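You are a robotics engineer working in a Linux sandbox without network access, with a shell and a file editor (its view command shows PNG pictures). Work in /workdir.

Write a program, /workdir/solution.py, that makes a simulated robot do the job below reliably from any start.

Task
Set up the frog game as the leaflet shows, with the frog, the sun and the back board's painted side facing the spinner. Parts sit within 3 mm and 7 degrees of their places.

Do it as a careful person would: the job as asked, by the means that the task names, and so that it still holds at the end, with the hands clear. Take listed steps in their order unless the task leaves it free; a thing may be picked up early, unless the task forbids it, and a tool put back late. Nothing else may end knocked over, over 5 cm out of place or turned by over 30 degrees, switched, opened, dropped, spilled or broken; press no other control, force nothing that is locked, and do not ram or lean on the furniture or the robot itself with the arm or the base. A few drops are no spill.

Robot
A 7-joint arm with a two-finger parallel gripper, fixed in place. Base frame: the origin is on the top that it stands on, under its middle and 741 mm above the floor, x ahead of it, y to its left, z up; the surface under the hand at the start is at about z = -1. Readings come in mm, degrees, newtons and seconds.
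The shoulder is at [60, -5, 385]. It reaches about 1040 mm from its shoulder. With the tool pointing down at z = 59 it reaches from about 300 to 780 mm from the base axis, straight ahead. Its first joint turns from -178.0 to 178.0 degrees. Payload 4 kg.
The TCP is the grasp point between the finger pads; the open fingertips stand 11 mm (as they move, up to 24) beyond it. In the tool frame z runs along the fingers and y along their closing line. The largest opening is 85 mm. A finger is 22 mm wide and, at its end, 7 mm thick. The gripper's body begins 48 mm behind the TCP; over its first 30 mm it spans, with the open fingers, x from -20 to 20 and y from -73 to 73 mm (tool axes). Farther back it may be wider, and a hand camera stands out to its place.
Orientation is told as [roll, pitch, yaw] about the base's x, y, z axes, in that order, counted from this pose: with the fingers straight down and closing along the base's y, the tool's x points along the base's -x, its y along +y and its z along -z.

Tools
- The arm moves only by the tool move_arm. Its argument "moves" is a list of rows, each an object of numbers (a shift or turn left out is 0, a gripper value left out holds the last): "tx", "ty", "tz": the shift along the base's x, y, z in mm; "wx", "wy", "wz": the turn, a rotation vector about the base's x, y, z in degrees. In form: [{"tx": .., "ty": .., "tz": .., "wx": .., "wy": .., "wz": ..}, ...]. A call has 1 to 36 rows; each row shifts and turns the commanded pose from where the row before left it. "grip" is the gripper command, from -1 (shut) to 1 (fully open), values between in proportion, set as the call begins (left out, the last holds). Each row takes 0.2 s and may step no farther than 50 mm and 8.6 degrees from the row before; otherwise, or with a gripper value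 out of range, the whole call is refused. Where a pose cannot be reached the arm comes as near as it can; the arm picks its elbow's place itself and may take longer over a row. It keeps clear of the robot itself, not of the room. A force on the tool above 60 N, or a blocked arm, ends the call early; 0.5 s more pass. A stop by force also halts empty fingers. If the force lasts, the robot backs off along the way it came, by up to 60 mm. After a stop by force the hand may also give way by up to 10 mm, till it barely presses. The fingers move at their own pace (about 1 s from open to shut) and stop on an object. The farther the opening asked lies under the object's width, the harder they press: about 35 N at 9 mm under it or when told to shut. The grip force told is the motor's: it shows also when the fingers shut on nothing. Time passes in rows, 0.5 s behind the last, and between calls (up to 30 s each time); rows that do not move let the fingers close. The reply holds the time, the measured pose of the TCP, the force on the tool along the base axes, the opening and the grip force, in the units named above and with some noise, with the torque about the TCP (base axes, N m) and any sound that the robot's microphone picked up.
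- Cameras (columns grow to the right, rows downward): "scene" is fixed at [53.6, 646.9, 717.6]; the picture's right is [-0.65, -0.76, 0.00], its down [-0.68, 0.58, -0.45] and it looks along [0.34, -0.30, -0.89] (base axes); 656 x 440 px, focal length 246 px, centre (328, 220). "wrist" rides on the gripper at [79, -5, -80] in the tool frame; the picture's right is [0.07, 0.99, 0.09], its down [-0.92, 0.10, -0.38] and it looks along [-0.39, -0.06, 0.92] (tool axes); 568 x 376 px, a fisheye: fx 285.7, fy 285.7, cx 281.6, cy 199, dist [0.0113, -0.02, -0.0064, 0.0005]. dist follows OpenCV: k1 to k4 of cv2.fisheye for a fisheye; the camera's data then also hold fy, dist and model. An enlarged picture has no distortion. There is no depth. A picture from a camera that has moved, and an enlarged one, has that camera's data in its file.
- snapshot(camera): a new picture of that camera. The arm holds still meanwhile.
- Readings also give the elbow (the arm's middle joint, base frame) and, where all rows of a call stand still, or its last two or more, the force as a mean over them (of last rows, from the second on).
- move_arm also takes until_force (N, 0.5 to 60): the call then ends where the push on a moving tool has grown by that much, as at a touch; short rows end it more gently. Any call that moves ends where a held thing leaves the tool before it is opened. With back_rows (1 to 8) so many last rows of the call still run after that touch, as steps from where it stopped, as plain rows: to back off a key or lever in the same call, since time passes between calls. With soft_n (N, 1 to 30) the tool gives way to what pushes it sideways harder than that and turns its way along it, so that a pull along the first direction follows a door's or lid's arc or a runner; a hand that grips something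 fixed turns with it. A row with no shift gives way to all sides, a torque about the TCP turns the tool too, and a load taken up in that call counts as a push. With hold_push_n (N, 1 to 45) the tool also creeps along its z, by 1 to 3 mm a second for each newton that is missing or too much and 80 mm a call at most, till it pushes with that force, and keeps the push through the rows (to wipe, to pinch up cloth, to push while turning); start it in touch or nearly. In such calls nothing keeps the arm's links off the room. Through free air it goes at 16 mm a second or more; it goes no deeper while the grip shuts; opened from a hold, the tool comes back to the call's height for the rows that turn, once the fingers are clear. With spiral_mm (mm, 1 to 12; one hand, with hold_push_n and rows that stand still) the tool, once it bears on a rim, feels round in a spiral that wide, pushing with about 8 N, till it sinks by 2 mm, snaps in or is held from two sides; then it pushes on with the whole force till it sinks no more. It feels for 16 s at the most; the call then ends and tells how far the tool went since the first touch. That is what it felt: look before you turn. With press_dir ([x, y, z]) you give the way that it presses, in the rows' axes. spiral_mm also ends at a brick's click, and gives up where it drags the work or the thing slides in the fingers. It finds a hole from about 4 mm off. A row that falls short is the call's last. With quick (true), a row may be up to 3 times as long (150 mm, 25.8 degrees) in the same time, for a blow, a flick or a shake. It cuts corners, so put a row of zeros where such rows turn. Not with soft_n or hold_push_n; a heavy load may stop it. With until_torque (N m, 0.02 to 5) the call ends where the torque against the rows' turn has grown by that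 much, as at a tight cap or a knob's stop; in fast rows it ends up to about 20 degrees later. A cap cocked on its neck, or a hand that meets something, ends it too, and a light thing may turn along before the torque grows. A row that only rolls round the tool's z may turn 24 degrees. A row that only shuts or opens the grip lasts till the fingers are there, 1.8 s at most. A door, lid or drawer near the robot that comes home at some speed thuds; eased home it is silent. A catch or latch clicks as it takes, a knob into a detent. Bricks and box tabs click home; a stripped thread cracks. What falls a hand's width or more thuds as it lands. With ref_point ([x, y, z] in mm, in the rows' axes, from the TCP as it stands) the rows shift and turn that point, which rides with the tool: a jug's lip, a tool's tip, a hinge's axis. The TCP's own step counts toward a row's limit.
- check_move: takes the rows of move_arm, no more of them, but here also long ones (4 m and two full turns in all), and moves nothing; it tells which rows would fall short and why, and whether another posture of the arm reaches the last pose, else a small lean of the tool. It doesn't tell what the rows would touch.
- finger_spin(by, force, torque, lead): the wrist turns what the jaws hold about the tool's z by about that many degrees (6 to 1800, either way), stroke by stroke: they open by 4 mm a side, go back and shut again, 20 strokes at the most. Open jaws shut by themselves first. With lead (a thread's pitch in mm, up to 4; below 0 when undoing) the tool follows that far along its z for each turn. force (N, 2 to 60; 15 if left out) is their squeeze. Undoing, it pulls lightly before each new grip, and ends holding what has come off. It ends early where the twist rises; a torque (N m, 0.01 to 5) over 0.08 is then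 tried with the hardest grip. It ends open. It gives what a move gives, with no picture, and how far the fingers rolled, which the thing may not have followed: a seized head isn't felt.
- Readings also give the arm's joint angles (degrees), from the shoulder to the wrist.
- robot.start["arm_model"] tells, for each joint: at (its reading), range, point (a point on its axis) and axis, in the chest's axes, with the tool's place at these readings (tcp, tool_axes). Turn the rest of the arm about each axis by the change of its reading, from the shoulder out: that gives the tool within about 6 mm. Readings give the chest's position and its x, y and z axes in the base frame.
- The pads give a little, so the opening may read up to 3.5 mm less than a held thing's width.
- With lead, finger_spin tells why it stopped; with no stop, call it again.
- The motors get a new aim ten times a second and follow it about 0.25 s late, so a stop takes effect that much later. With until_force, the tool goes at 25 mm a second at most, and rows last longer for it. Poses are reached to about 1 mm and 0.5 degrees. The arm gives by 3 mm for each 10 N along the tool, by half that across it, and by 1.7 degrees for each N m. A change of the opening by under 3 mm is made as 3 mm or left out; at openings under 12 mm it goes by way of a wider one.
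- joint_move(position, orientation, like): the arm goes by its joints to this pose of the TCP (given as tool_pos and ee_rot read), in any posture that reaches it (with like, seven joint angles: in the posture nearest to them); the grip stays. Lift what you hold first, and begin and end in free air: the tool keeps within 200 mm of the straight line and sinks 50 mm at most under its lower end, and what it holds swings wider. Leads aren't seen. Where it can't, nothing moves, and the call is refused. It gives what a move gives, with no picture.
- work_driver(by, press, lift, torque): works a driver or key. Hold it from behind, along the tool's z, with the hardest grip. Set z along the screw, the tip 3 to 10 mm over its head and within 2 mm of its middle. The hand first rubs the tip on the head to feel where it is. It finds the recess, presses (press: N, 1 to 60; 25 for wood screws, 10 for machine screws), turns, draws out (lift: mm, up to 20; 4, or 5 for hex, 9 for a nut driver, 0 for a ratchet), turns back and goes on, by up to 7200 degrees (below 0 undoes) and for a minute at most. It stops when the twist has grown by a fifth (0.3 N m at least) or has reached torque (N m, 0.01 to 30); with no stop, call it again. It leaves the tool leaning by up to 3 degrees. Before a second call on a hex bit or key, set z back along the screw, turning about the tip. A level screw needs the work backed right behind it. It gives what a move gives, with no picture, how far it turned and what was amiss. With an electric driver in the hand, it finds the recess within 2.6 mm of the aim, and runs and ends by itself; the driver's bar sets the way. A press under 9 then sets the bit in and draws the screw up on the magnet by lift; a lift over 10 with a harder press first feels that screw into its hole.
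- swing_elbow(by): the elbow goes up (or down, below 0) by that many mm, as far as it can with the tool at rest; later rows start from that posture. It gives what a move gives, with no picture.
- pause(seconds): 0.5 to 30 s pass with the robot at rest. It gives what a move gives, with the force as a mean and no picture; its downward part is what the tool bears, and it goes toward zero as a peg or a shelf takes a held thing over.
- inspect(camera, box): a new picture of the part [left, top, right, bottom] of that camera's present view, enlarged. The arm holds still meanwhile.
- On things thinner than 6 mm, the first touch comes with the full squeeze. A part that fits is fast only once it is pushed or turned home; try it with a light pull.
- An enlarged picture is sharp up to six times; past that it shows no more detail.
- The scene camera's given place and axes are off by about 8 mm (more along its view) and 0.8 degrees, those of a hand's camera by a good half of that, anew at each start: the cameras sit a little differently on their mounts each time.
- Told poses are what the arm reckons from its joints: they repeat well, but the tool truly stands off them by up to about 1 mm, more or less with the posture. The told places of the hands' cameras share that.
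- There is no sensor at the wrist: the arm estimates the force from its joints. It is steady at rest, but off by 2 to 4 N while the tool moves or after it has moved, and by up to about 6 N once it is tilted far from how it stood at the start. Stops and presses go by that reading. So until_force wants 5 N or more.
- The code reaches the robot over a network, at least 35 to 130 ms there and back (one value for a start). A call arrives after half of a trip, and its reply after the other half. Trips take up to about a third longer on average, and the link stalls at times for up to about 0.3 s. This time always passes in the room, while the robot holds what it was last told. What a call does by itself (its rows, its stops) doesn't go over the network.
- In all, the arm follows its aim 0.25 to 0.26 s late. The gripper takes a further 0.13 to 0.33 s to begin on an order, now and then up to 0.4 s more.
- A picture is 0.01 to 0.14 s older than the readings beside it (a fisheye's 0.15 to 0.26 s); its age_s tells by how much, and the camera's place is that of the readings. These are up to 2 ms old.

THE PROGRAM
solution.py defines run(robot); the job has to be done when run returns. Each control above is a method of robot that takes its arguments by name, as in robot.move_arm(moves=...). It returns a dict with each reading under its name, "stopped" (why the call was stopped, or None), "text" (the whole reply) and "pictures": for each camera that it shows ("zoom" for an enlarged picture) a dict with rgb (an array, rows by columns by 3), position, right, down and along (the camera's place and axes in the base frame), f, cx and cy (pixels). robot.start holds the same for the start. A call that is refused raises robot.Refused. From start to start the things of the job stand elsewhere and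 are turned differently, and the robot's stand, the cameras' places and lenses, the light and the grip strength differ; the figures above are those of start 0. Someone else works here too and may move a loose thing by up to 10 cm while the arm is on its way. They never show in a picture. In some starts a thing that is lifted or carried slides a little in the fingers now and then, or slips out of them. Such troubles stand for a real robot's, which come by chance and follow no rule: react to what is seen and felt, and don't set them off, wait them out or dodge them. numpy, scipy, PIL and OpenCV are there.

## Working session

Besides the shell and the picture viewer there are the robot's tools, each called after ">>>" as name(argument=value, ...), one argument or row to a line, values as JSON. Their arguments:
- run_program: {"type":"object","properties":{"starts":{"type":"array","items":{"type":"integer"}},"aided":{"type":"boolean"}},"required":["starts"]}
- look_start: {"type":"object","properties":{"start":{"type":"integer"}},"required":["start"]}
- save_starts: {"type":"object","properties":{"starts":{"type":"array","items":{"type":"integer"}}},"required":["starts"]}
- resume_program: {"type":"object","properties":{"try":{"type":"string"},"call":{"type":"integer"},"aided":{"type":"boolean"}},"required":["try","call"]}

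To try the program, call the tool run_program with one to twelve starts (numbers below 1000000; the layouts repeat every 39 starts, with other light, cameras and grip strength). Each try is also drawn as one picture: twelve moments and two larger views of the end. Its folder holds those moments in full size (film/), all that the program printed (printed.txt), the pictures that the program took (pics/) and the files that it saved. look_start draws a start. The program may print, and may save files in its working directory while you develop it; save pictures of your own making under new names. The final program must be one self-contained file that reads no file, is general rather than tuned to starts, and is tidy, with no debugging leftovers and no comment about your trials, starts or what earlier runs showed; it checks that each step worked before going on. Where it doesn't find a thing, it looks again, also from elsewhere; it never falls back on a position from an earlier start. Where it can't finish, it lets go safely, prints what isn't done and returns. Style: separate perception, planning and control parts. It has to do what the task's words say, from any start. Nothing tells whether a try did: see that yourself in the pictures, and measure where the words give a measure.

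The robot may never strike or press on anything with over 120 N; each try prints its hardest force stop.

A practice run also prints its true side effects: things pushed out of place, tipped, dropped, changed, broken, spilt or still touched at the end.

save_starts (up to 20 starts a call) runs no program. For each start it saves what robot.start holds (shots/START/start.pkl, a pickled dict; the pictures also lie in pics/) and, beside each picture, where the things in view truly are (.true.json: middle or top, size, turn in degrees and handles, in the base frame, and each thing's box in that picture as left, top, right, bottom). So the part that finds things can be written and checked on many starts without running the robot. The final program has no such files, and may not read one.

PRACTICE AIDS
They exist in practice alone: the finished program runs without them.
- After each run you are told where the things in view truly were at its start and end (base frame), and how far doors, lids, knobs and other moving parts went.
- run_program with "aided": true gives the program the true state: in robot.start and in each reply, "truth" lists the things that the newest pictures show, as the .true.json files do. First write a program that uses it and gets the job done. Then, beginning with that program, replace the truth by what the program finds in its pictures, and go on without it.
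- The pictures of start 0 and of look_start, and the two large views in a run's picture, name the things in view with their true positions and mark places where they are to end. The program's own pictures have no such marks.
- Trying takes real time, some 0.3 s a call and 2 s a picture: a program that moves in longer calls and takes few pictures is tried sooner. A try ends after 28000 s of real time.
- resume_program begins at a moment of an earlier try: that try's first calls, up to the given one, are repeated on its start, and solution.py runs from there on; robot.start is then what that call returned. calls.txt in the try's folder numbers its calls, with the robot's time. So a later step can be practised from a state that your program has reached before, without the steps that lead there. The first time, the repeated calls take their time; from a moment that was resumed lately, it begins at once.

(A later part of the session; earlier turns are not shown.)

```bash
cd /workdir && cat src/20_camera.py src/30_parts.py
```

```text
# ======================================================================================
# Perception: pictures and edge fitting
# ======================================================================================

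def camera_pose(picture):
    pose = shift(*picture["position"])
    axes = np.column_stack([picture[name] for name in ("right", "down", "along")])
    pose[:3, :3] = Rotation.from_matrix(axes).as_matrix()
    return pose


class HandCamera:
    """The wrist camera's lens, its told place on the tool, and the error of that place."""

    def __init__(self, picture, tool):
        self.told = inverse(tool) @ camera_pose(picture)
        self.error = np.eye(4)
        self.wood = None
        self.focal = picture["f"]
        self.centre = np.array([picture["cx"], picture["cy"]])
        self.distortion = picture["dist"]
        self.size = np.array(picture["rgb"].shape[1::-1])

    @property
    def mount(self):
        return self.told @ self.error

    def frame(self, points):
        """The box in the fisheye picture around points given in the tool frame."""
        rays = apply(inverse(self.mount), points).reshape(-1, 3)
        angle = np.minimum(np.arctan2(np.hypot(rays[:, 0], rays[:, 1]), rays[:, 2]), 0.78)
        bent = angle * (1 + sum(k * angle ** (2 * i + 2) for i, k in enumerate(self.distortion)))
        pixels = self.centre + self.focal * bent[:, None] * unit(rays[:, :2])
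        low = np.clip(pixels.min(axis=0), 0, self.size - 40)
        high = np.clip(pixels.max(axis=0), low + 40, self.size)
        return [float(v) for v in (*low, *high)]


class View:
    """An enlarged, distortion-free picture from the wrist camera."""

    def __init__(self, picture, camera, gap):
        self.rgb = picture["rgb"].astype(np.float32)
        self.focal = picture["f"]
        self.centre = np.array([picture["cx"], picture["cy"]]) - 0.5
        self.size = np.array(self.rgb.shape[1::-1])
        self.tool = camera_pose(picture) @ inverse(camera.told)
        self.camera = camera
        self.hand = Thing(hand_shape(round(gap)), self.tool)
        self.paints = {}

    @property
    def pose(self):
        return self.tool @ self.camera.mount

    def pixels(self, rays):
        """Where points given in the camera's frame show."""
        return rays[..., :2] / np.maximum(rays[..., 2:], 1.0) * self.focal + self.centre

    def project(self, points):
        return self.pixels(apply(inverse(self.pose), points))

    def shows(self, rays, blockers=(), margin=1.5):
        """Which points, given in the camera's frame, are in the picture and in plain sight."""
        pixels = self.pixels(rays)
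        seen = np.all((pixels > 4) & (pixels < self.size - 5), axis=1) & (rays[:, 2] > 20)
        eye, points = self.pose[:3, 3], apply(self.pose, rays)
        for thing in [self.hand, *blockers]:
            seen[seen] = ~thing.hides(eye, points[seen], margin)
        return seen


def sample(image, pixels):
    """The image's values at a 2-D array of pixel positions."""
    pixels = pixels.astype(np.float32)
    return cv2.remap(image, pixels[..., 0], pixels[..., 1], cv2.INTER_LINEAR,
                     borderMode=cv2.BORDER_REPLICATE)


@dataclass
class Edges:
    """Model points, with the places and normals of the picture edges that were found for them."""
    points: np.ndarray
    pixels: np.ndarray
    normals: np.ndarray
    sought: int
    share: float


def trace(view, points, pixels, normals, seen, reach, strength):
    """Looks along the normal of each seen point, within a reach in pixels, for the best edge.

    strength(view, lines) rates every spot on the lines; 1 and more counts as an edge.
    """
    points, pixels, normals = points[seen], pixels[seen], normals[seen]
    if not len(points):
        return Edges(points, pixels, normals, 0, 0.0)
    steps = np.arange(-np.ceil(reach) - 5, np.ceil(reach) + 5.1, 0.5)
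    rating = strength(view, pixels[:, None] + steps[:, None] * normals[:, None])[:, 9:-9]
    steps = steps[10:-10]
    before, level, after = rating[:, :-2], rating[:, 1:-1], rating[:, 2:]
    peaks = (level >= before) & (level > after) & (level >= 1)
    best = np.argmax(peaks * np.sqrt(np.abs(level)) * np.exp(-0.7 * (steps / reach) ** 2), axis=1)
    found = peaks[np.arange(len(best)), best]
    before, level, after = (values[found, best[found]] for values in (before, level, after))
    offset = steps[best[found]] + 0.25 * (before - after) / (before - 2 * level + after)
    return Edges(points[found], pixels[found] + offset[:, None] * normals[found], normals[found],
                 len(points), seen.mean())


@dataclass
class Fit:
    """A fit's values, its counts of points, and how many whole outlines were in sight."""
    values: np.ndarray
    matched: int
    sought: int
    coverage: float

    @property
    def support(self):
        """The share of the visible outline that lies on picture edges."""
        return self.matched / max(self.sought, 12)


def fit_edges(views, place, find, spreads, reaches):
    """Fits values so that a model's edges fall on those in the pictures.

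    place(values, index) gives the model's pose in a view's camera frame, and find(view, pose,
    reach) the edges near it. The values start at 0 and are expected within their spreads; the
    search narrows through the reaches (mm).
    """
    spreads = np.asarray(spreads, float)
    values = np.zeros(len(spreads))

    def misses(trial, edges):
        rows = []
        for index, (view, found) in enumerate(zip(views, edges)):
            rays = apply(place(trial, index), found.points)
            rows.append(np.sum((view.pixels(rays) - found.pixels) * found.normals, axis=1))
        return np.concatenate(rows)

    for reach in reaches:
        edges, grain = [], []
        for index, view in enumerate(views):
            pose = place(values, index)
            edges.append(find(view, pose, reach))
            grain.append(apply(pose, edges[-1].points)[:, 2] / view.focal)
        grain = np.concatenate(grain)
        tolerance = np.maximum(0.5, 0.25 * reach / grain)
        for _ in range(3):
            miss = misses(values, edges)
            slopes = np.column_stack([(misses(values + step, edges) - miss) / 1e-3
                                      for step in np.diag(spreads * 1e-3)])
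            weighted = slopes.T * (0.1 / (tolerance ** 2 + miss ** 2))
            values = values - spreads * np.linalg.solve(weighted @ slopes + np.eye(len(values)),
                                                        weighted @ miss + values / spreads)
    close = np.abs(misses(values, edges)) < np.maximum(1.2, 0.5 / grain)
    return Fit(values, int(close.sum()), sum(found.sought for found in edges),
               sum(found.share for found in edges))


# ======================================================================================
# Perception: the deck
# ======================================================================================

RIMS, RIMS_INWARD = deck_rims()


def darkening(view, lines):
    light = sample(view.rgb, lines)[..., 1]
    return -gaussian_filter1d(light, 1.6, axis=1, order=1) / 1.2


def rim_edges(view, pose, reach, blockers=()):
    """The rims of the deck's holes; the pose includes the deck's scale."""
    pixels, along, across = (view.pixels(apply(pose, RIMS + 0.1 * step))
                             for step in (0, np.cross(RIMS_INWARD, UP), RIMS_INWARD))
    normals = unit((along - pixels)[:, ::-1] * [1, -1])
    normals *= np.sign(np.sum(normals * (across - pixels), axis=1, keepdims=True))
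    return trace(view, RIMS, pixels, normals, view.shows(apply(pose, RIMS), blockers),
                 max(2.5, reach * view.focal / max(pose[2, 3], 80)), darkening)


def scaled(scale):
    return np.diag([scale, scale, scale, 1.0])


def spot_deck(view, around, reach, scales):
    """The rough pose and scale that best explain the green in a picture, level with a point."""
    cell, half, low, height = 4.0, 50, around[:2] - reach, around[2]
    grid = np.dstack(np.meshgrid(*[np.arange(0, 2 * reach, cell)] * 2)) + low
    pixels = view.project(np.dstack([grid, np.full(grid.shape[:2], height)]))
    red, green, blue = np.moveaxis(np.log(sample(cv2.blur(view.rgb, (2, 2)), pixels) + 8), -1, 0)
    top = np.clip((green - red) / 0.25, 0, 1) * (green > blue - 0.15)
    top = (top * np.all((pixels > 0) & (pixels < view.size), axis=-1)).astype(np.float32)
    x, y = np.meshgrid(*[np.arange(-200.0, 201.0)] * 2)
    outside = np.maximum(np.abs(x) - DECK_HALF[0], np.abs(y) - DECK_HALF[1])
    pattern = np.select([outside < 0, outside < 18], [1.0, -1.5], 0.0).astype(np.float32)
    for hole_x, hole_y, radius in ROUND_HOLES:
        pattern[np.hypot(np.abs(x) - hole_x, y - hole_y) < radius] = -3.0
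    pattern = cv2.blur(pattern, (4, 4))
    best = (-np.inf, None, None)
    for scale, yaw in itertools.product(scales, range(0, 360, 4)):
        warp = turn(z=yaw)[:2, :2] * scale / cell
        template = cv2.warpAffine(pattern, np.c_[warp, half - warp @ [200, 200]], (2 * half + 1,) * 2)
        _, score, _, corner = cv2.minMaxLoc(cv2.matchTemplate(top, template / float(scale) ** 2, cv2.TM_CCORR))
        if score > best[0]:
            best = (score, shift(*(np.add(corner, half) * cell + low), height) @ turn(z=yaw), scale)
    return best[1:]


def fit_deck(views, pose, scale, blockers=(), spreads=(8, 8, 0.05, 0.001, 0.001, 4)):
    """The deck's pose near a guess, and the fit."""
    cameras = [inverse(view.pose) for view in views]
    fit = fit_edges(views, lambda values, i: cameras[i] @ moved(pose, values) @ scaled(scale),
                    functools.partial(rim_edges, blockers=blockers), spreads, (8, 5, 3, 1.5, 0.8))
    return moved(pose, fit.values), fit


@dataclass
class Sighting:
    """The deck's pose and scale as they seem in one view, and the rims seen in it."""
    view: View
    pose: np.ndarray
    scale: float
    rims: Edges


def sight_deck(view, around, reach):
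    """The deck in a view from a camera that is not yet calibrated, or None."""
    pose, scale = spot_deck(view, around, reach, np.arange(0.82, 1.2, 0.06))
    seeming, fit = fit_deck([view], pose, scale, spreads=(10, 10, 20, 2, 2, 5))
    if fit.support < 0.6 or fit.coverage < 0.4:
        return None
    return Sighting(view, pose, scale, rim_edges(view, inverse(view.pose) @ seeming @ scaled(scale), 0.8))


def calibrate(sightings):
    """Finds the camera's mounting error together with the deck's pose and scale.

    Each view may also be off a little by itself, as the arm's told poses are.
    """
    rims = {sighting.view: sighting.rims for sighting in sightings}
    cameras = [inverse(view.pose) for view in rims]
    pose, scale = sightings[0].pose, sightings[0].scale

    def placed(values):
        return moved(pose, np.r_[values[6:9], 0, 0, values[9]])

    def place(values, i):
        return (inverse(nudge(values[:6] + values[11 + 6 * i:17 + 6 * i])) @ cameras[i]
                @ placed(values) @ scaled(scale + values[10]))

    spreads = [10, 10, 20, 1.5, 1.5, 1.5, 30, 30, 30, 8, 0.2]
    spreads += [0.25, 0.25, 0.25, 0.06, 0.06, 0.06] * len(rims)
    fit = fit_edges(list(rims), place, lambda view, *_: rims[view], spreads, (40, 20, 10, 5, 2, 1, 0.8))
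    return nudge(fit.values[:6]), placed(fit.values), scale + fit.values[10], fit


# ======================================================================================
# Perception: the parts
# ======================================================================================

def chroma(view):
    """How red and how yellow each pixel is, whatever its brightness."""
    red, green, blue = np.moveaxis(np.log(cv2.GaussianBlur(view.rgb, (0, 0), 1.0) + 8), -1, 0)
    return red - green, green - blue


def ramp(values, start, end):
    return np.clip((values - start) / (end - start), 0, 1)


def wood_colour(views):
    """The most red and yellow that the bare wood of the table and the trays shows."""
    return np.percentile([chroma(view) for view in views], 90, axis=(0, 2, 3))


def paint_map(view, paint):
    """How surely each pixel wears a paint, from 0 to 1."""
    if paint not in view.paints:
        redness, yellowness = chroma(view)
        redder, yellower = redness - view.camera.wood[0], yellowness - view.camera.wood[1]
        maps = {"blue": ramp(-redness - yellowness, 0.25, 0.5) * ramp(-yellowness, 0.05, 0.18),
                "red": ramp(redder, 0.22, 0.42),
                "gold": ramp(yellower - 2.5 * np.maximum(redder - 0.05, 0), 0.06, 0.24)
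                * ramp(redder, -0.45, -0.3)}
        maps["brown"] = ramp(redder, 0.0, 0.08) * ramp(redder, 0.5, 0.36) * (1 - maps["gold"])
        view.paints[paint] = maps[paint].astype(np.float32)
    return view.paints[paint]


def silhouette(shape, pixels, size, count):
    """The mask of a shape's first pieces, given the pixels of its corners."""
    mask = np.zeros(size[::-1], np.uint8)
    fine = np.round(np.clip(pixels, -4000, 4000) * 16).astype(np.int32)
    for first, last in zip(shape.starts[:count], shape.starts[1:]):
        cv2.fillConvexPoly(mask, cv2.convexHull(fine[first:last]), 1, shift=4)
    return mask


def outline(shape, view, pose, count):
    """Points of the shape on the outline of its first pieces, and the outward normals there."""
    pixels = view.pixels(apply(pose, shape.corners))
    spacing = max(3.0, min(np.ptp(pixels, axis=0).max(), 700) / 70)
    points, normals = [], []
    for first, last in zip(shape.starts[:count], shape.starts[1:]):
        loop = first + cv2.convexHull(pixels[first:last].astype(np.float32), returnPoints=False)[:, 0]
        ends = np.c_[loop, np.roll(loop, -1)]
        sides = pixels[ends[:, 1]] - pixels[ends[:, 0]]
        marks = np.r_[0, np.cumsum(np.minimum(np.linalg.norm(sides, axis=1), 2000))]
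        along = np.interp(np.arange(spacing / 2, marks[-1], spacing), marks, np.arange(len(marks)))
        side = along.astype(int)
        start, end = shape.corners[ends[side].T]
        points.append(start + (end - start) * (along - side)[:, None])
        normals.append(unit(sides[side, ::-1] * [1, -1]))
    points, normals = np.vstack(points), np.vstack(normals)
    if not len(points):
        return points, normals
    beyond = view.pixels(apply(pose, points))[:, None] + normals[:, None] * [[2.0], [4.0]]
    outer = ~sample(silhouette(shape, pixels, view.size, count), beyond).any(axis=1)
    return points[outer], normals[outer]


def part_edges(view, pose, reach, part, count, blockers):
    """Picture edges along a part's outline; those with its paint on the inside count most."""
    def strength(view, lines):
        colours = np.sqrt(sample(view.rgb, lines) + 8)
        contrast = np.linalg.norm(gaussian_filter1d(colours, 2.2, axis=1, order=1), axis=2) / 0.06
        paint = np.pad(sample(paint_map(view, part.kind.paint), lines), ((0, 0), (6, 6)), "edge")
        return contrast * (0.5 + paint[:, :-12]) * (1 - 0.8 * paint[:, 12:])

    points, normals = outline(part.shape, view, pose, count)
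    rays = apply(pose, points)
    depth = max(apply(pose, part.shape.middle)[2], 80)
    return trace(view, points, view.pixels(rays), normals, view.shows(rays, blockers),
                 max(2.5, reach * view.focal / depth), strength)


def tilt_of(pose):
    return angle_between(pose[:3, 2], UP)


def fit_part(part, views, pose, blockers, tilt=12.0, reaches=(5, 3, 2, 1.2, 0.7)):
    """A part's pose near a guess, and the fit; tilt is the doubt about how it leans."""
    middle = shift(*part.shape.middle)
    cameras = [inverse(view.pose) for view in views]

    def placed(values):
        return moved(pose @ middle, values) @ inverse(middle)

    count = part.shape.unsunk if tilt_of(pose) < 30 else len(part.shape.pieces)
    fit = fit_edges(views, lambda values, i: cameras[i] @ placed(values),
                    functools.partial(part_edges, part=part, count=count, blockers=blockers),
                    [6, 6, 6, tilt, tilt, 12], reaches)
    return placed(fit.values), fit


def settle_part(part, views, pose, blockers):
    """Fits a part freely, then as standing upright if it nearly does; gives pose and fit."""
    wide = max(5.0, part.shape.radius / 10)
    pose, fit = fit_part(part, views, pose, blockers, reaches=np.geomspace(wide, 0.7, 6))
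    pose = min((pose @ same for same in part.kind.symmetries), key=lambda p: round(tilt_of(p)))
    if tilt_of(pose) < 3.0:
        middle = shift(*part.shape.middle)
        level = moved(pose @ middle, np.r_[0, 0, 0, rotvec(swing(pose[:3, 2], UP))]) @ inverse(middle)
        level, level_fit = fit_part(part, views, level, blockers, 0.01, (1.5, 0.7))
        if level_fit.support > fit.support - 0.08:
            return level, level_fit
    return pose, fit


def fit_held(part, view, hold, grip_point, rounded):
    """A held part's pose in the tool frame, near a guess, and the support for it."""
    pivot = shift(*grip_point)
    from_tool = inverse(view.camera.mount)

    def placed(values):
        return pivot @ nudge(values) @ inverse(pivot) @ hold

    askew = 4.0 if rounded else 0.4
    fit = fit_edges([view], lambda values, _: from_tool @ placed(values),
                    functools.partial(part_edges, part=part, count=len(part.shape.pieces), blockers=()),
                    [3, 0.4, 3, askew, 6, askew], (6, 4, 2.5, 1.5, 1, 0.6))
    return placed(fit.values), fit.support


def front_votes(part, views, pose, blockers):
    """Above 0 if the views show the painted side where the pose has it, below if opposite."""
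    votes = 0.0
    for (vote, side), view in itertools.product(zip((1, -1), TWO_WAYS), views):
        marked, plain = (apply(inverse(view.pose) @ pose @ side, np.multiply(points, part.shape.scale))
                         for points in part.kind.marks)
        seen = view.shows(marked, blockers) & view.shows(plain, blockers)
        facing = unit(marked.mean(axis=0)) @ (inverse(view.pose) @ pose @ side)[:3, 1]
        if facing > 0.25 and seen.mean() > 0.6:
            colours = np.log(sample(view.rgb, view.pixels(np.array([marked[seen], plain[seen]]))) + 8)
            bluer = np.median(np.subtract(*(colours[..., 2] - colours[..., 0])))
            votes += vote * facing * (2 if bluer > 0.28 else -1 if abs(bluer) < 0.14 else 0)
    return votes


def paint_spots(views, paint, size, low, high, blockers):
    """Places in a box where the views agree on a paint, the clearest first."""
    axes = [np.arange(start, end + 1, 7.0) for start, end in zip(low, high)]
    points = np.stack(np.meshgrid(*axes, indexing="ij"), axis=-1).reshape(-1, 3)
    levels, witnesses = np.zeros(len(points)), np.zeros(len(points))
    for view in views:
        rays = apply(inverse(view.pose), points)
        seen = view.shows(rays, blockers)
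        if seen.any():
            blur = size / 4 * view.focal / np.median(rays[seen, 2])
            columns, rows = view.pixels(rays[seen]).astype(int).T
            levels[seen] += np.log(cv2.GaussianBlur(paint_map(view, paint), (0, 0), blur)[rows, columns] + 0.01)
            witnesses += seen
    levels = np.exp(levels / np.maximum(witnesses, 1)) * np.minimum(witnesses, 2) / 2
    spots = []
    while levels.max() > 0.12 and len(spots) < 6:
        spots.append(points[levels.argmax()])
        levels[np.hypot(*(points - spots[-1])[:, :2].T) < 1.3 * size] = 0
    return spots


class Window:
    """A small, coarse copy of a view's paint map around a spot, for matching silhouettes."""
    HALF, PATTERN = 52, 28

    def __init__(self, view, part, spot, blockers):
        self.view, self.shape, self.spot = view, part.shape, spot
        self.from_base = inverse(view.pose)
        ray = apply(self.from_base, spot)
        self.step = part.shape.radius / 22 * view.focal * np.linalg.norm(ray) / ray[2] ** 2
        self.centre = view.pixels(ray)
        ticks = np.arange(-self.HALF, self.HALF + 1) * self.step
        pixels = self.centre + np.dstack(np.meshgrid(ticks, ticks))
        rays = np.dstack([(pixels - view.centre) / view.focal, np.ones(pixels.shape[:2])])
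        near = unit(rays.reshape(-1, 3)) * (np.linalg.norm(ray) - min(part.shape.radius, 40))
        seen = view.shows(near, blockers).reshape(pixels.shape[:2])
        paint = cv2.GaussianBlur(paint_map(view, part.kind.paint), (0, 0), 0.4 * self.step)
        self.paint = (sample(paint, pixels) - 0.5) * seen
        self.weight = seen[self.HALF - 12:self.HALF + 13, self.HALF - 12:self.HALF + 13].mean()

    def offsets(self, points):
        return (self.view.pixels(apply(self.from_base, self.spot + points)) - self.centre) / self.step

    def match(self, corners):
        """For each shift, how well paint inside and none around fits the turned shape."""
        size = 2 * self.PATTERN + 1
        fine = silhouette(self.shape, 3 * (self.offsets(corners) + self.PATTERN) + 1,
                          (3 * size, 3 * size), self.shape.painted)
        inside = cv2.resize(fine.astype(np.float32), (size, size), interpolation=cv2.INTER_AREA)
        around = cv2.dilate(inside, np.ones((7, 7))) - inside
        pattern = inside / max(inside.sum(), 1) - around / max(around.sum(), 1)
        return cv2.matchTemplate(self.paint, pattern, cv2.TM_CCORR)


def match_part(part, views, spot, attitudes, blockers):
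    """For each attitude the best place near a spot, as (likeness, pose), the best first."""
    facing = [view for view in views if angle_between(view.pose[:3, 2], spot - view.pose[:3, 3]) < 60]
    windows = [Window(view, part, spot, blockers) for view in facing]
    windows = [window for window in windows if window.weight > 0.3]
    if not windows:
        return []
    ticks = np.linspace(-0.8, 0.8, 21) * part.shape.radius
    shifts = np.array(list(itertools.product(ticks, ticks, np.linspace(-24, 24, 21))))
    lookups = []
    for window in windows:
        span = window.HALF - window.PATTERN
        lookups.append((window.offsets(shifts) + span).astype(np.float32).reshape(441, 21, 2))
    weight = sum(window.weight for window in windows)
    matches = []
    for turned in attitudes:
        corners = apply(turned, part.shape.corners - part.shape.middle)
        likeness = sum(cv2.remap(window.match(corners), lookup, None, cv2.INTER_LINEAR)
                       for window, lookup in zip(windows, lookups))
        pose = shift(*(spot + shifts[likeness.argmax()])) @ turned @ shift(*-part.shape.middle)
        matches.append((likeness.max() / weight, pose))
    return sorted(matches, key=lambda match: -match[0])


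def attitudes_of(kind, upright):
    """Turns of a part to try: standing upright, or else lying in any way."""
    if upright:
        return [turn(z=yaw) for yaw in range(0, 360 if kind is FROG else 180, 6)]
    same = kind.symmetries if kind.marks is None else TWO_WAYS
    ups = []
    for up in unit(sorted(itertools.product(range(-2, 3), repeat=3), key=np.count_nonzero)[1:]):
        if all(angle_between(twin[:3, :3] @ up, other) > 17 for twin in same for other in ups):
            ups.append(up)
    return [turn(z=yaw) @ swing(up, UP) for up in ups for yaw in range(0, 360, 15)]


def quality_of(fit):
    """From 0 to 1: how well a fit shows that the part is there."""
    return fit.support * ramp(fit.coverage, 0.3, 1.0)


def locate(part, views, spot, blockers, upright):
    """The pose near a spot that best explains the views, as (quality, pose)."""
    found, tried = [(0.0, None)], []
    matches = match_part(part, views, spot, attitudes_of(part.kind, upright), blockers)
    for likeness, pose in matches:
        if likeness < max(0.25, matches[0][0] - 0.15) or len(tried) == (7 if upright else 14):
            break
        if all(difference(pose, other)[1] > 25 for other in tried):
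            tried.append(pose)
            pose, fit = settle_part(part, views, pose, blockers)
            found.append((quality_of(fit) * ramp(likeness, 0.0, 0.4), pose))
    return max(found, key=lambda option: option[0])


def relocate(part, views, blockers):
    """A part near its last pose, as (quality, pose): as it was, else standing, else lying."""
    pose, fit = settle_part(part, views, part.pose, blockers)
    best = (quality_of(fit), pose)
    for upright, good_enough in ((True, 0.93), (False, 0.72)):
        if best[0] < good_enough:
            best = max(best, locate(part, views, part.middle, blockers, upright), key=lambda option: option[0])
    return best


# ======================================================================================
# Perception: the trays and the leaflet
# ======================================================================================

def edge_distances(view):
    """For each of 12 directions, how many pixels it is to an edge that runs that way."""
    colours = cv2.GaussianBlur(np.log(view.rgb + 8), (0, 0), 1.3) * 500
    rates = [cv2.Sobel(colours, cv2.CV_32F, *order) for order in ((1, 0), (0, 1))]
    channel = np.hypot(*rates).argmax(axis=2)[..., None]
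    across, down = (np.take_along_axis(rate, channel, 2)[..., 0].astype(np.int16) for rate in rates)
    edges = cv2.Canny(across, down, 45, 90, L2gradient=True) > 0
    ways = np.degrees(np.arctan2(across, -down))
    return np.array([cv2.distanceTransform(
        np.uint8(~(edges & (np.abs(wrap(2 * (ways - way))) < 26))), cv2.DIST_L2, 3)
        for way in range(0, 180, 15)])


def bare_ground(view, things):
    """Which pixels show none of the things."""
    covered = np.zeros(view.size[::-1], np.uint8)
    for thing in things:
        if apply(inverse(view.pose), thing.corners)[:, 2].min() > 20:
            covered |= silhouette(thing.shape, view.project(thing.corners), view.size, thing.shape.unsunk)
    return cv2.dilate(covered, np.ones((9, 9))) == 0


def spot_outline(views, polygon, guess, things):
    """The pose on the table, near a guess, at which a polygon's sides lie on picture edges."""
    sides = np.repeat(np.roll(polygon, -1, axis=0) - polygon, 10, axis=0)
    points = np.repeat(polygon, 10, axis=0) + sides * np.tile(np.linspace(0.05, 0.95, 10), 4)[:, None]
    maps = [(edge_distances(view), bare_ground(view, things)) for view in views]
    for step, count, turns in ((8.0, 17, range(-30, 31, 3)), (2.0, 5, range(-3, 4))):
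        ticks = np.arange(-count, count + 1) * step
        shifts = np.array(list(itertools.product(ticks, ticks, [0])))
        options = []
        for pose in (guess @ turn(z=yaw) for yaw in turns):
            score = np.zeros(len(shifts))
            for view, (distances, bare) in zip(views, maps):
                pixels, ahead = (view.project(apply(pose, points + lead * sides) + shifts[:, None])
                                 for lead in (0, 0.01))
                way = np.round(heading((ahead - pixels).T).T / 15).astype(int) % 12
                inside = np.all((pixels > 0) & (pixels < view.size - 1), axis=-1)
                columns, rows = np.moveaxis(pixels.astype(int) * inside[..., None], -1, 0)
                slack = 1.2 * step * view.focal / np.linalg.norm(view.pose[:3, 3] - pose[:3, 3])
                nearness = ramp(distances[way, rows, columns], slack, 0)
                score += np.where(inside & bare[rows, columns], nearness, 0.35).sum(axis=1)
            options.append((score.max(), shift(*shifts[score.argmax()]) @ pose))
        guess = max(options, key=lambda option: option[0])[1]
    return guess
```

```bash
cd /workdir && cat src/40_motion.py src/45_grasp.py src/50_scene.py
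```

```text
# ======================================================================================
# Planning: reach, clearance, routes and viewpoints
# ======================================================================================

SHOULDER = np.array([60.0, 0.0, 385.0])
UPPER_ARM, FOREARM, HAND = 420.8, 314.4, 309.5
WRIST_RANGE = (256.0, 727.0)
OPEN = 85


def wrist_of(tool):
    return tool[:3, 3] - HAND * tool[:3, 2] - SHOULDER


def posture(tool):
    """The joint angles for a tool pose, with the elbow up."""
    wrist = wrist_of(tool)
    cosine = (wrist @ wrist - UPPER_ARM ** 2 - FOREARM ** 2) / (2 * UPPER_ARM * FOREARM)
    elbow = np.arccos(np.clip(cosine, -1, 1))
    shoulder = (np.arctan2(np.hypot(*wrist[:2]), wrist[2])
                - np.arctan2(FOREARM * np.sin(elbow), UPPER_ARM + FOREARM * np.cos(elbow)))
    shoulder, elbow = np.degrees([shoulder, elbow])
    rest = turn(y=-shoulder - elbow) @ turn(z=-heading(wrist)) @ tool
    roll = (heading(rest[:3, 2]) + 90) % 180 - 90
    rest = turn(z=-roll) @ rest
    bend = heading([rest[2, 2], rest[0, 2]])
    spin = heading(-(turn(y=-bend) @ rest)[:3, 0])
    return np.array([heading(wrist), shoulder, 0.0, elbow, -roll, bend, -spin])


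def strain(tool):
    """How awkward a tool pose is for the arm; infinite if it is out of reach."""
    stretch = np.linalg.norm(wrist_of(tool))
    if not WRIST_RANGE[0] <= stretch <= WRIST_RANGE[1]:
        return np.inf
    roll, bend, spin = np.abs(posture(tool)[4:])
    spin = max(spin, abs(to_polar(tool)[5]))
    if bend > 108 or spin > 166:
        return np.inf
    return (max(0, stretch - 712) / 15 + max(0, 275 - stretch) / 25
            + max(0, spin - 135) / 20 + max(0, roll - 45) / 45)


def to_polar(tool):
    """Wrist radius, bearing, TCP height, sideways and inward lean, and spin.

    The last joint is in the middle of its range at spin 0, with the camera on the outer side.
    """
    wrist = wrist_of(tool)
    local = turn(z=-heading(wrist)) @ tool
    lean = swing(-UP, local[:3, 2])
    return np.r_[np.hypot(*wrist[:2]), heading(wrist), tool[2, 3], rotvec(lean)[:2],
                 heading((inverse(lean) @ local)[:3, 0])]


def attitude(bearing, sideways, inward, spin):
    return turn(z=bearing) @ turn(sideways, inward) @ turn(z=spin + 180) @ FINGERS_DOWN


def from_polar(polar):
    """The tool pose for polar values, with the wrist drawn into the arm's range."""
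    radius, bearing, height = polar[:3]
    tool = attitude(bearing, *polar[3:])
    above = height - HAND * tool[2, 2] - SHOULDER[2]
    limits = np.sqrt(np.maximum(np.add(WRIST_RANGE, both(3)) ** 2 - above ** 2, 0))
    tool[:3, 3] = SHOULDER + turn(z=bearing)[:3, 0] * np.clip(radius, *limits) + HAND * tool[:3, 2]
    tool[2, 3] = height
    return tool


def clearance(shape, pose, things, enough=40.0):
    """The least distance from a shape to any of the things, or enough if it is more."""
    least = enough
    for thing in things:
        relative = inverse(pose) @ thing.pose
        if thing.bulky:
            least = min(least, thing.shape.distance(shape, inverse(relative), least))
        else:
            least = min(least, shape.distance(thing.shape, relative, least))
    return least


def polar_steps(corners):
    """Tool poses in short steps along a chain of polar values."""
    poses = []
    for start, end in zip(corners, corners[1:]):
        count = int(np.ceil(np.max(np.abs(end - start) / [20, 2.5, 20, 6, 6, 8])))
        poses += [from_polar(start + (end - start) * (i + 1) / count) for i in range(count)]
    return poses


def route(start, goal, load, things, margin=10.0):
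    """The lowest clear way between tool poses; load lists (shape, pose in the tool frame)."""
    def room(tool):
        return min(clearance(shape, tool @ pose, things, margin) for shape, pose in load)

    first, last = to_polar(start), to_polar(goal)
    for level in np.arange(min(first[2], last[2]), max(first[2], last[2], 400) + 21, 15):
        over = [np.r_[polar[:2], max(level, polar[2]), polar[3:]] for polar in (first, last)]
        if all(room(tool) >= margin for tool in polar_steps(over)):
            return polar_steps([first, *over, last])[:-1] + [goal]
    raise StepFailed("there is no clear way for the hand")


def aimed(tool, mount, target, ray, distance):
    """The tool's attitude, placed so that its camera has the target along a ray of the tool."""
    placed = tool.copy()
    placed[:3, 3] = target - tool[:3, :3] @ (mount[:3, 3] + distance * unit(ray))
    return placed


def viewpoint(now, mount, target, radius, distance, sight, things, spin=None, slack=True):
    """A tool pose from which a ball is in clear view, about along the wanted line of sight.

    With slack, the ball may show off the middle of the picture, so the tool need not lean.
    """
    spread = np.degrees(np.arctan2(radius, distance))
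    free = np.maximum([22 - spread, 42 - spread], 0) * slack
    bearing = heading(target - SHOULDER)
    spin = to_polar(now)[5] if spin is None else spin
    options = []
    for sideways, inward, more in itertools.product((0, -22, 22), (0, -12, -24, -36, -48, 12, 24),
                                                    (0, -30, 30, -60, 60, -90, 90)):
        tool = attitude(bearing, sideways, inward, np.clip(spin + more, -150, 150))
        wanted = tool[:3, :3].T @ sight
        angles = np.clip(np.degrees(np.arctan2(wanted[:2], wanted[2])) + [10, 0], -free, free)
        ray = np.r_[np.tan(np.radians(angles - [10, 0])), 1]
        askew = angle_between(ray, wanted) / 3 + np.hypot(sideways, inward) / 20 + abs(more) / 30
        for farther in (1.0, 1.3, 1.7):
            options.append((askew + 8 * (farther - 1), aimed(tool, mount, target, ray, distance * farther)))
    best = (np.inf, None)
    for cost, tool in sorted(options, key=lambda option: option[0]):
        if cost >= best[0]:
            break
        cost += strain(tool)
        if cost < best[0] and clearance(hand_shape(OPEN), tool, things, 21) > 20:
            best = (cost, tool)
    if best[1] is None:
        raise StepFailed("there is no place to look from")
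    return best[1]


def slanted(bearing, slant):
    """A line of sight that goes down, leaning towards a bearing."""
    return (turn(z=bearing) @ turn(y=-slant))[:3, :3] @ -UP


def fresh_viewpoint(now, mount, part, views, things):
    """The viewpoint that adds most to what the views show of a part."""
    target, radius = part.middle, part.shape.radius
    earlier = [target - view.pose[:3, 3] for view in views]
    probes = target + 0.7 * (part.corners[::len(part.corners) // 24] - target)
    others = [thing for thing in things if thing is not part]
    options = []
    for side in range(0, 360, 45):
        sight = slanted(heading(part.pose[:3, 0]) + side + 15, 33)
        tool = viewpoint(now, mount, target, 0.6 * radius, max(215, 2.3 * radius), sight, things)
        eye = (tool @ mount)[:3, 3]
        hidden = np.any([thing.hides(eye, probes) for thing in others], axis=0).mean()
        apart = min([50] + [angle_between(target - eye, other) for other in earlier])
        facing = abs(unit(target - eye) @ part.pose[:3, 1]) * (part.kind.marks is not None)
        distance, angle = difference(now, tool)
        options.append((apart / 40 + min(facing, 0.45) - 3 * hidden - distance / 1500 - angle / 400, tool))
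    return [tool for _, tool in sorted(options, key=lambda option: -option[0])]


def cruising_height(start, goal, things):
    """A height above all loose things that could be pushed into the way between two points."""
    way = np.linspace(start, goal, 12)[:, :2]
    return 12 + max([goal[2]] + [thing.corners[:, 2].max() for thing in things
                                 if np.hypot(*(way - thing.middle[:2]).T).min() < thing.shape.radius + 100])


# ======================================================================================
# Planning: grasps
# ======================================================================================

STANDOFF = 48.0


@dataclass(eq=False)
class Grasp:
    """A way to hold a part: its pose and the grip's point, both in the tool frame."""
    hold: np.ndarray
    point: np.ndarray
    width: float
    grip: Grip
    cost: float

    def tool(self, pose):
        return pose @ inverse(self.hold)


@dataclass
class Transfer:
    """A plan to take a part with a grasp and bring it from a start pose to a goal pose."""
    cost: float
    grasp: Grasp
    opening: int
    start: np.ndarray
    goal: np.ndarray


@functools.lru_cache(maxsize=None)
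def grasps_of(part):
    grasps, scale = [], part.shape.scale
    for grip in part.kind.grips:
        axis, width = np.array(grip.axis, float), grip.width * scale
        for lean, side, (rank, depth) in itertools.product(np.arange(-180, 180, 7.5), both(1),
                                                           enumerate(grip.depths)):
            ahead = turn(*axis * lean)[:3, :3] @ unit(axis * axis[2] - UP)
            point = UP * (fingertip(width) - depth * scale)
            tool = shift(*np.multiply(grip.point, scale))
            tool[:3, :3] = np.column_stack([np.cross(side * axis, ahead), side * axis, ahead])
            grasps.append(Grasp(shift(*point) @ inverse(tool), point, width, grip, grip.cost + 0.5 * rank))
    return grasps


def squared(grasp, hold, scale):
    """The grasp that comes about when the pads close on a part that has a pose in the tool frame."""
    point = apply(hold, np.multiply(grasp.grip.point, scale))
    axis = hold[:3, :3] @ grasp.grip.axis
    centred = point * [1, 0, 1]
    return replace(grasp, point=centred,
                   hold=shift(*centred) @ swing(axis, axis * [0, 1, 0]) @ shift(*-point) @ hold)


def lean_costs(grasps, poses):
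    """For each grasp and pose of the part, the cost of the tool's lean."""
    downward = -np.array([grasp.hold[2, :3] for grasp in grasps]) @ np.array(poses)[:, 2, :3].T
    lean = np.degrees(np.arccos(np.clip(downward, -1, 1)))
    return np.where(lean < 80, (lean / 28) ** 2 + lean / 60, np.inf)


def access(part, pose, grasp, things):
    """The cost of closing on, or letting go of, a part at a pose, and the opening to do it with."""
    tool = grasp.tool(pose)
    cost = max(map(strain, (tool, tool @ shift(z=-STANDOFF), raised(tool, 22))))
    if cost < np.inf and clearance(hand_shape(round(grasp.width)), tool, things, 1.0) >= 0.9:
        loose = [thing for thing in things if not thing.bulky]
        for spare, penalty in ((13, 0.0), (7, 1.0)):
            opening = min(OPEN, round(grasp.width + spare))
            hand, way = hand_shape(opening), [tool @ shift(z=-back) for back in np.linspace(0, STANDOFF, 4)]
            if all(clearance(hand, stop, [Thing(part.shape, pose)] + things, 1.5) >= 1.2 for stop in way):
                room = min(clearance(hand, stop, loose, 6.0) for stop in way)
                if room > 3 or spare < 10:
                    return cost + penalty + (6 - room) / 3, opening
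    return np.inf, OPEN


def transfers(part, starts, goals, things, failed=()):
    """Plans to bring a part from any of the start poses to any of the goals, the best first."""
    grasps, poses = grasps_of(part), starts + goals
    costs = np.array([grasp.cost + sum(1.5 for other in failed if difference(other.hold, grasp.hold)[1] < 12)
                      for grasp in grasps])
    costs = costs[:, None, None] + lean_costs(grasps, starts)[..., None] + lean_costs(grasps, goals)[:, None]
    reach = functools.lru_cache(maxsize=None)(lambda g, p: access(part, poses[p], grasps[g], things))
    ready = []
    for index in np.argsort(costs, axis=None)[:np.isfinite(costs).sum()]:
        g, start, goal = np.unravel_index(index, costs.shape)
        cost = costs[g, start, goal]
        while ready and ready[0][0] <= cost:
            yield heapq.heappop(ready)[2]
        ends = [start, len(starts) + goal][::1 if len(starts) <= len(goals) else -1]
        if all(reach(g, end)[0] < np.inf for end in ends):
            cost += sum(reach(g, end)[0] for end in ends)
            cost += np.ptp([to_polar(grasps[g].tool(poses[end]))[5] for end in ends]) / 400
            plan = Transfer(cost, grasps[g], reach(g, start)[1], starts[start], goals[goal])
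            heapq.heappush(ready, (cost, index, plan))
    yield from (plan for *_, plan in sorted(ready))


def detours(part, goals, spots, things, failed=()):
    """Plans to lay a part on a free spot so that it can go on to a goal, or else more upright."""
    rests = sorted((rest for rest in part.shape.rests if tilt_of(rest) < 110), key=tilt_of)
    stopovers = []
    for rest in rests[:1] if part.kind is SPINNER else rests:
        poses = [spot @ turn(z=yaw) @ rest for spot in spots for yaw in range(0, 360, 30)]
        poses = [pose for pose in poses if clearance(part.shape, raised(pose, 12), things, 11) > 10]
        if poses and next(transfers(part, [part.pose], poses, things), None):
            stopovers.append(poses)
    for poses in stopovers:
        onward = itertools.islice(transfers(part, poses, goals, things), 12)
        useful = list({id(plan.start): plan.start for plan in onward}.values())
        if useful:
            yield from itertools.islice(transfers(part, [part.pose], useful, things, failed), 8)
    for poses in stopovers:
        yield from itertools.islice(transfers(part, [part.pose], poses, things, failed), 8)


# ======================================================================================
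# What is known of the table
# ======================================================================================

class Scene:
    """The things on the table, as last seen."""

    def __init__(self):
        self.scale = 1.0
        self.table = Thing(TABLE, np.eye(4), True)
        self.stand = Thing(STAND, np.eye(4), True)
        self.deck = Thing(deck_shape(1.0), None, True)
        self.leaflet = Thing(leaflet_shape(), None, True)
        self.unseen = Thing(UNSEEN, None, True)
        self.trays = {}
        self.parts = []
        self.filled = {}

    def furnish(self, deck_pose, scale):
        """Sets the deck's place and the game's size, and so the table's height."""
        self.scale = scale
        self.deck = Thing(deck_shape(scale), deck_pose, True)
        self.table.pose = self.stand.pose = shift(z=self.ground[2, 3])
        self.trays = {side: Thing(tray_shape(scale, side > 0), None, True) for side in both(1)}
        self.parts = [Part(seat.kind.make(scale), kind=seat.kind) for seat in SEATS]

    @property
    def ground(self):
        """The deck's frame, lowered to the table."""
        return raised(self.deck.pose, -DECK_HEIGHT * self.scale)

    def things(self, without=None):
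        listed = [self.table, self.stand, self.deck, self.leaflet, self.unseen,
                  *self.trays.values(), *self.parts]
        return [thing for thing in listed if thing.pose is not None and thing is not without]

    def loose_things(self, without=None):
        return [thing for thing in self.blockers(without) if thing is not self.leaflet]

    def blockers(self, without=None):
        """The things that can hide a part."""
        return [thing for thing in [self.deck, self.leaflet, *self.parts]
                if thing.pose is not None and thing is not without]

    def move_deck(self, pose):
        change = pose @ inverse(self.deck.pose)
        for thing in [self.deck, *self.filled.values()]:
            thing.pose = change @ thing.pose

    def seat_poses(self, seat):
        pose = self.deck.pose @ shift(*np.multiply(seat.place, self.scale))
        return [pose @ same for same in seat.kind.symmetries]

    def free_spots(self):
        """Frames on the table in front of the deck where a part may be laid down."""
        return [self.ground @ shift(x, -210) for x in (0, -130, 130)]

    def miss(self, part, seat):
        """How far a part is from a seat, in mm and degrees. The spinner may spin as it likes."""
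        distance, angle = min((difference(part.pose, pose) for pose in self.seat_poses(seat)),
                              key=lambda miss: miss[1])
        if seat.kind is SPINNER:
            angle = 90 - abs(90 - angle_between(part.pose[:3, 0], self.deck.pose[:3, 0]))
        return distance, angle

    def sits(self, part, seat):
        distance, angle = self.miss(part, seat)
        return distance < 2.4 and angle < 5.5
```

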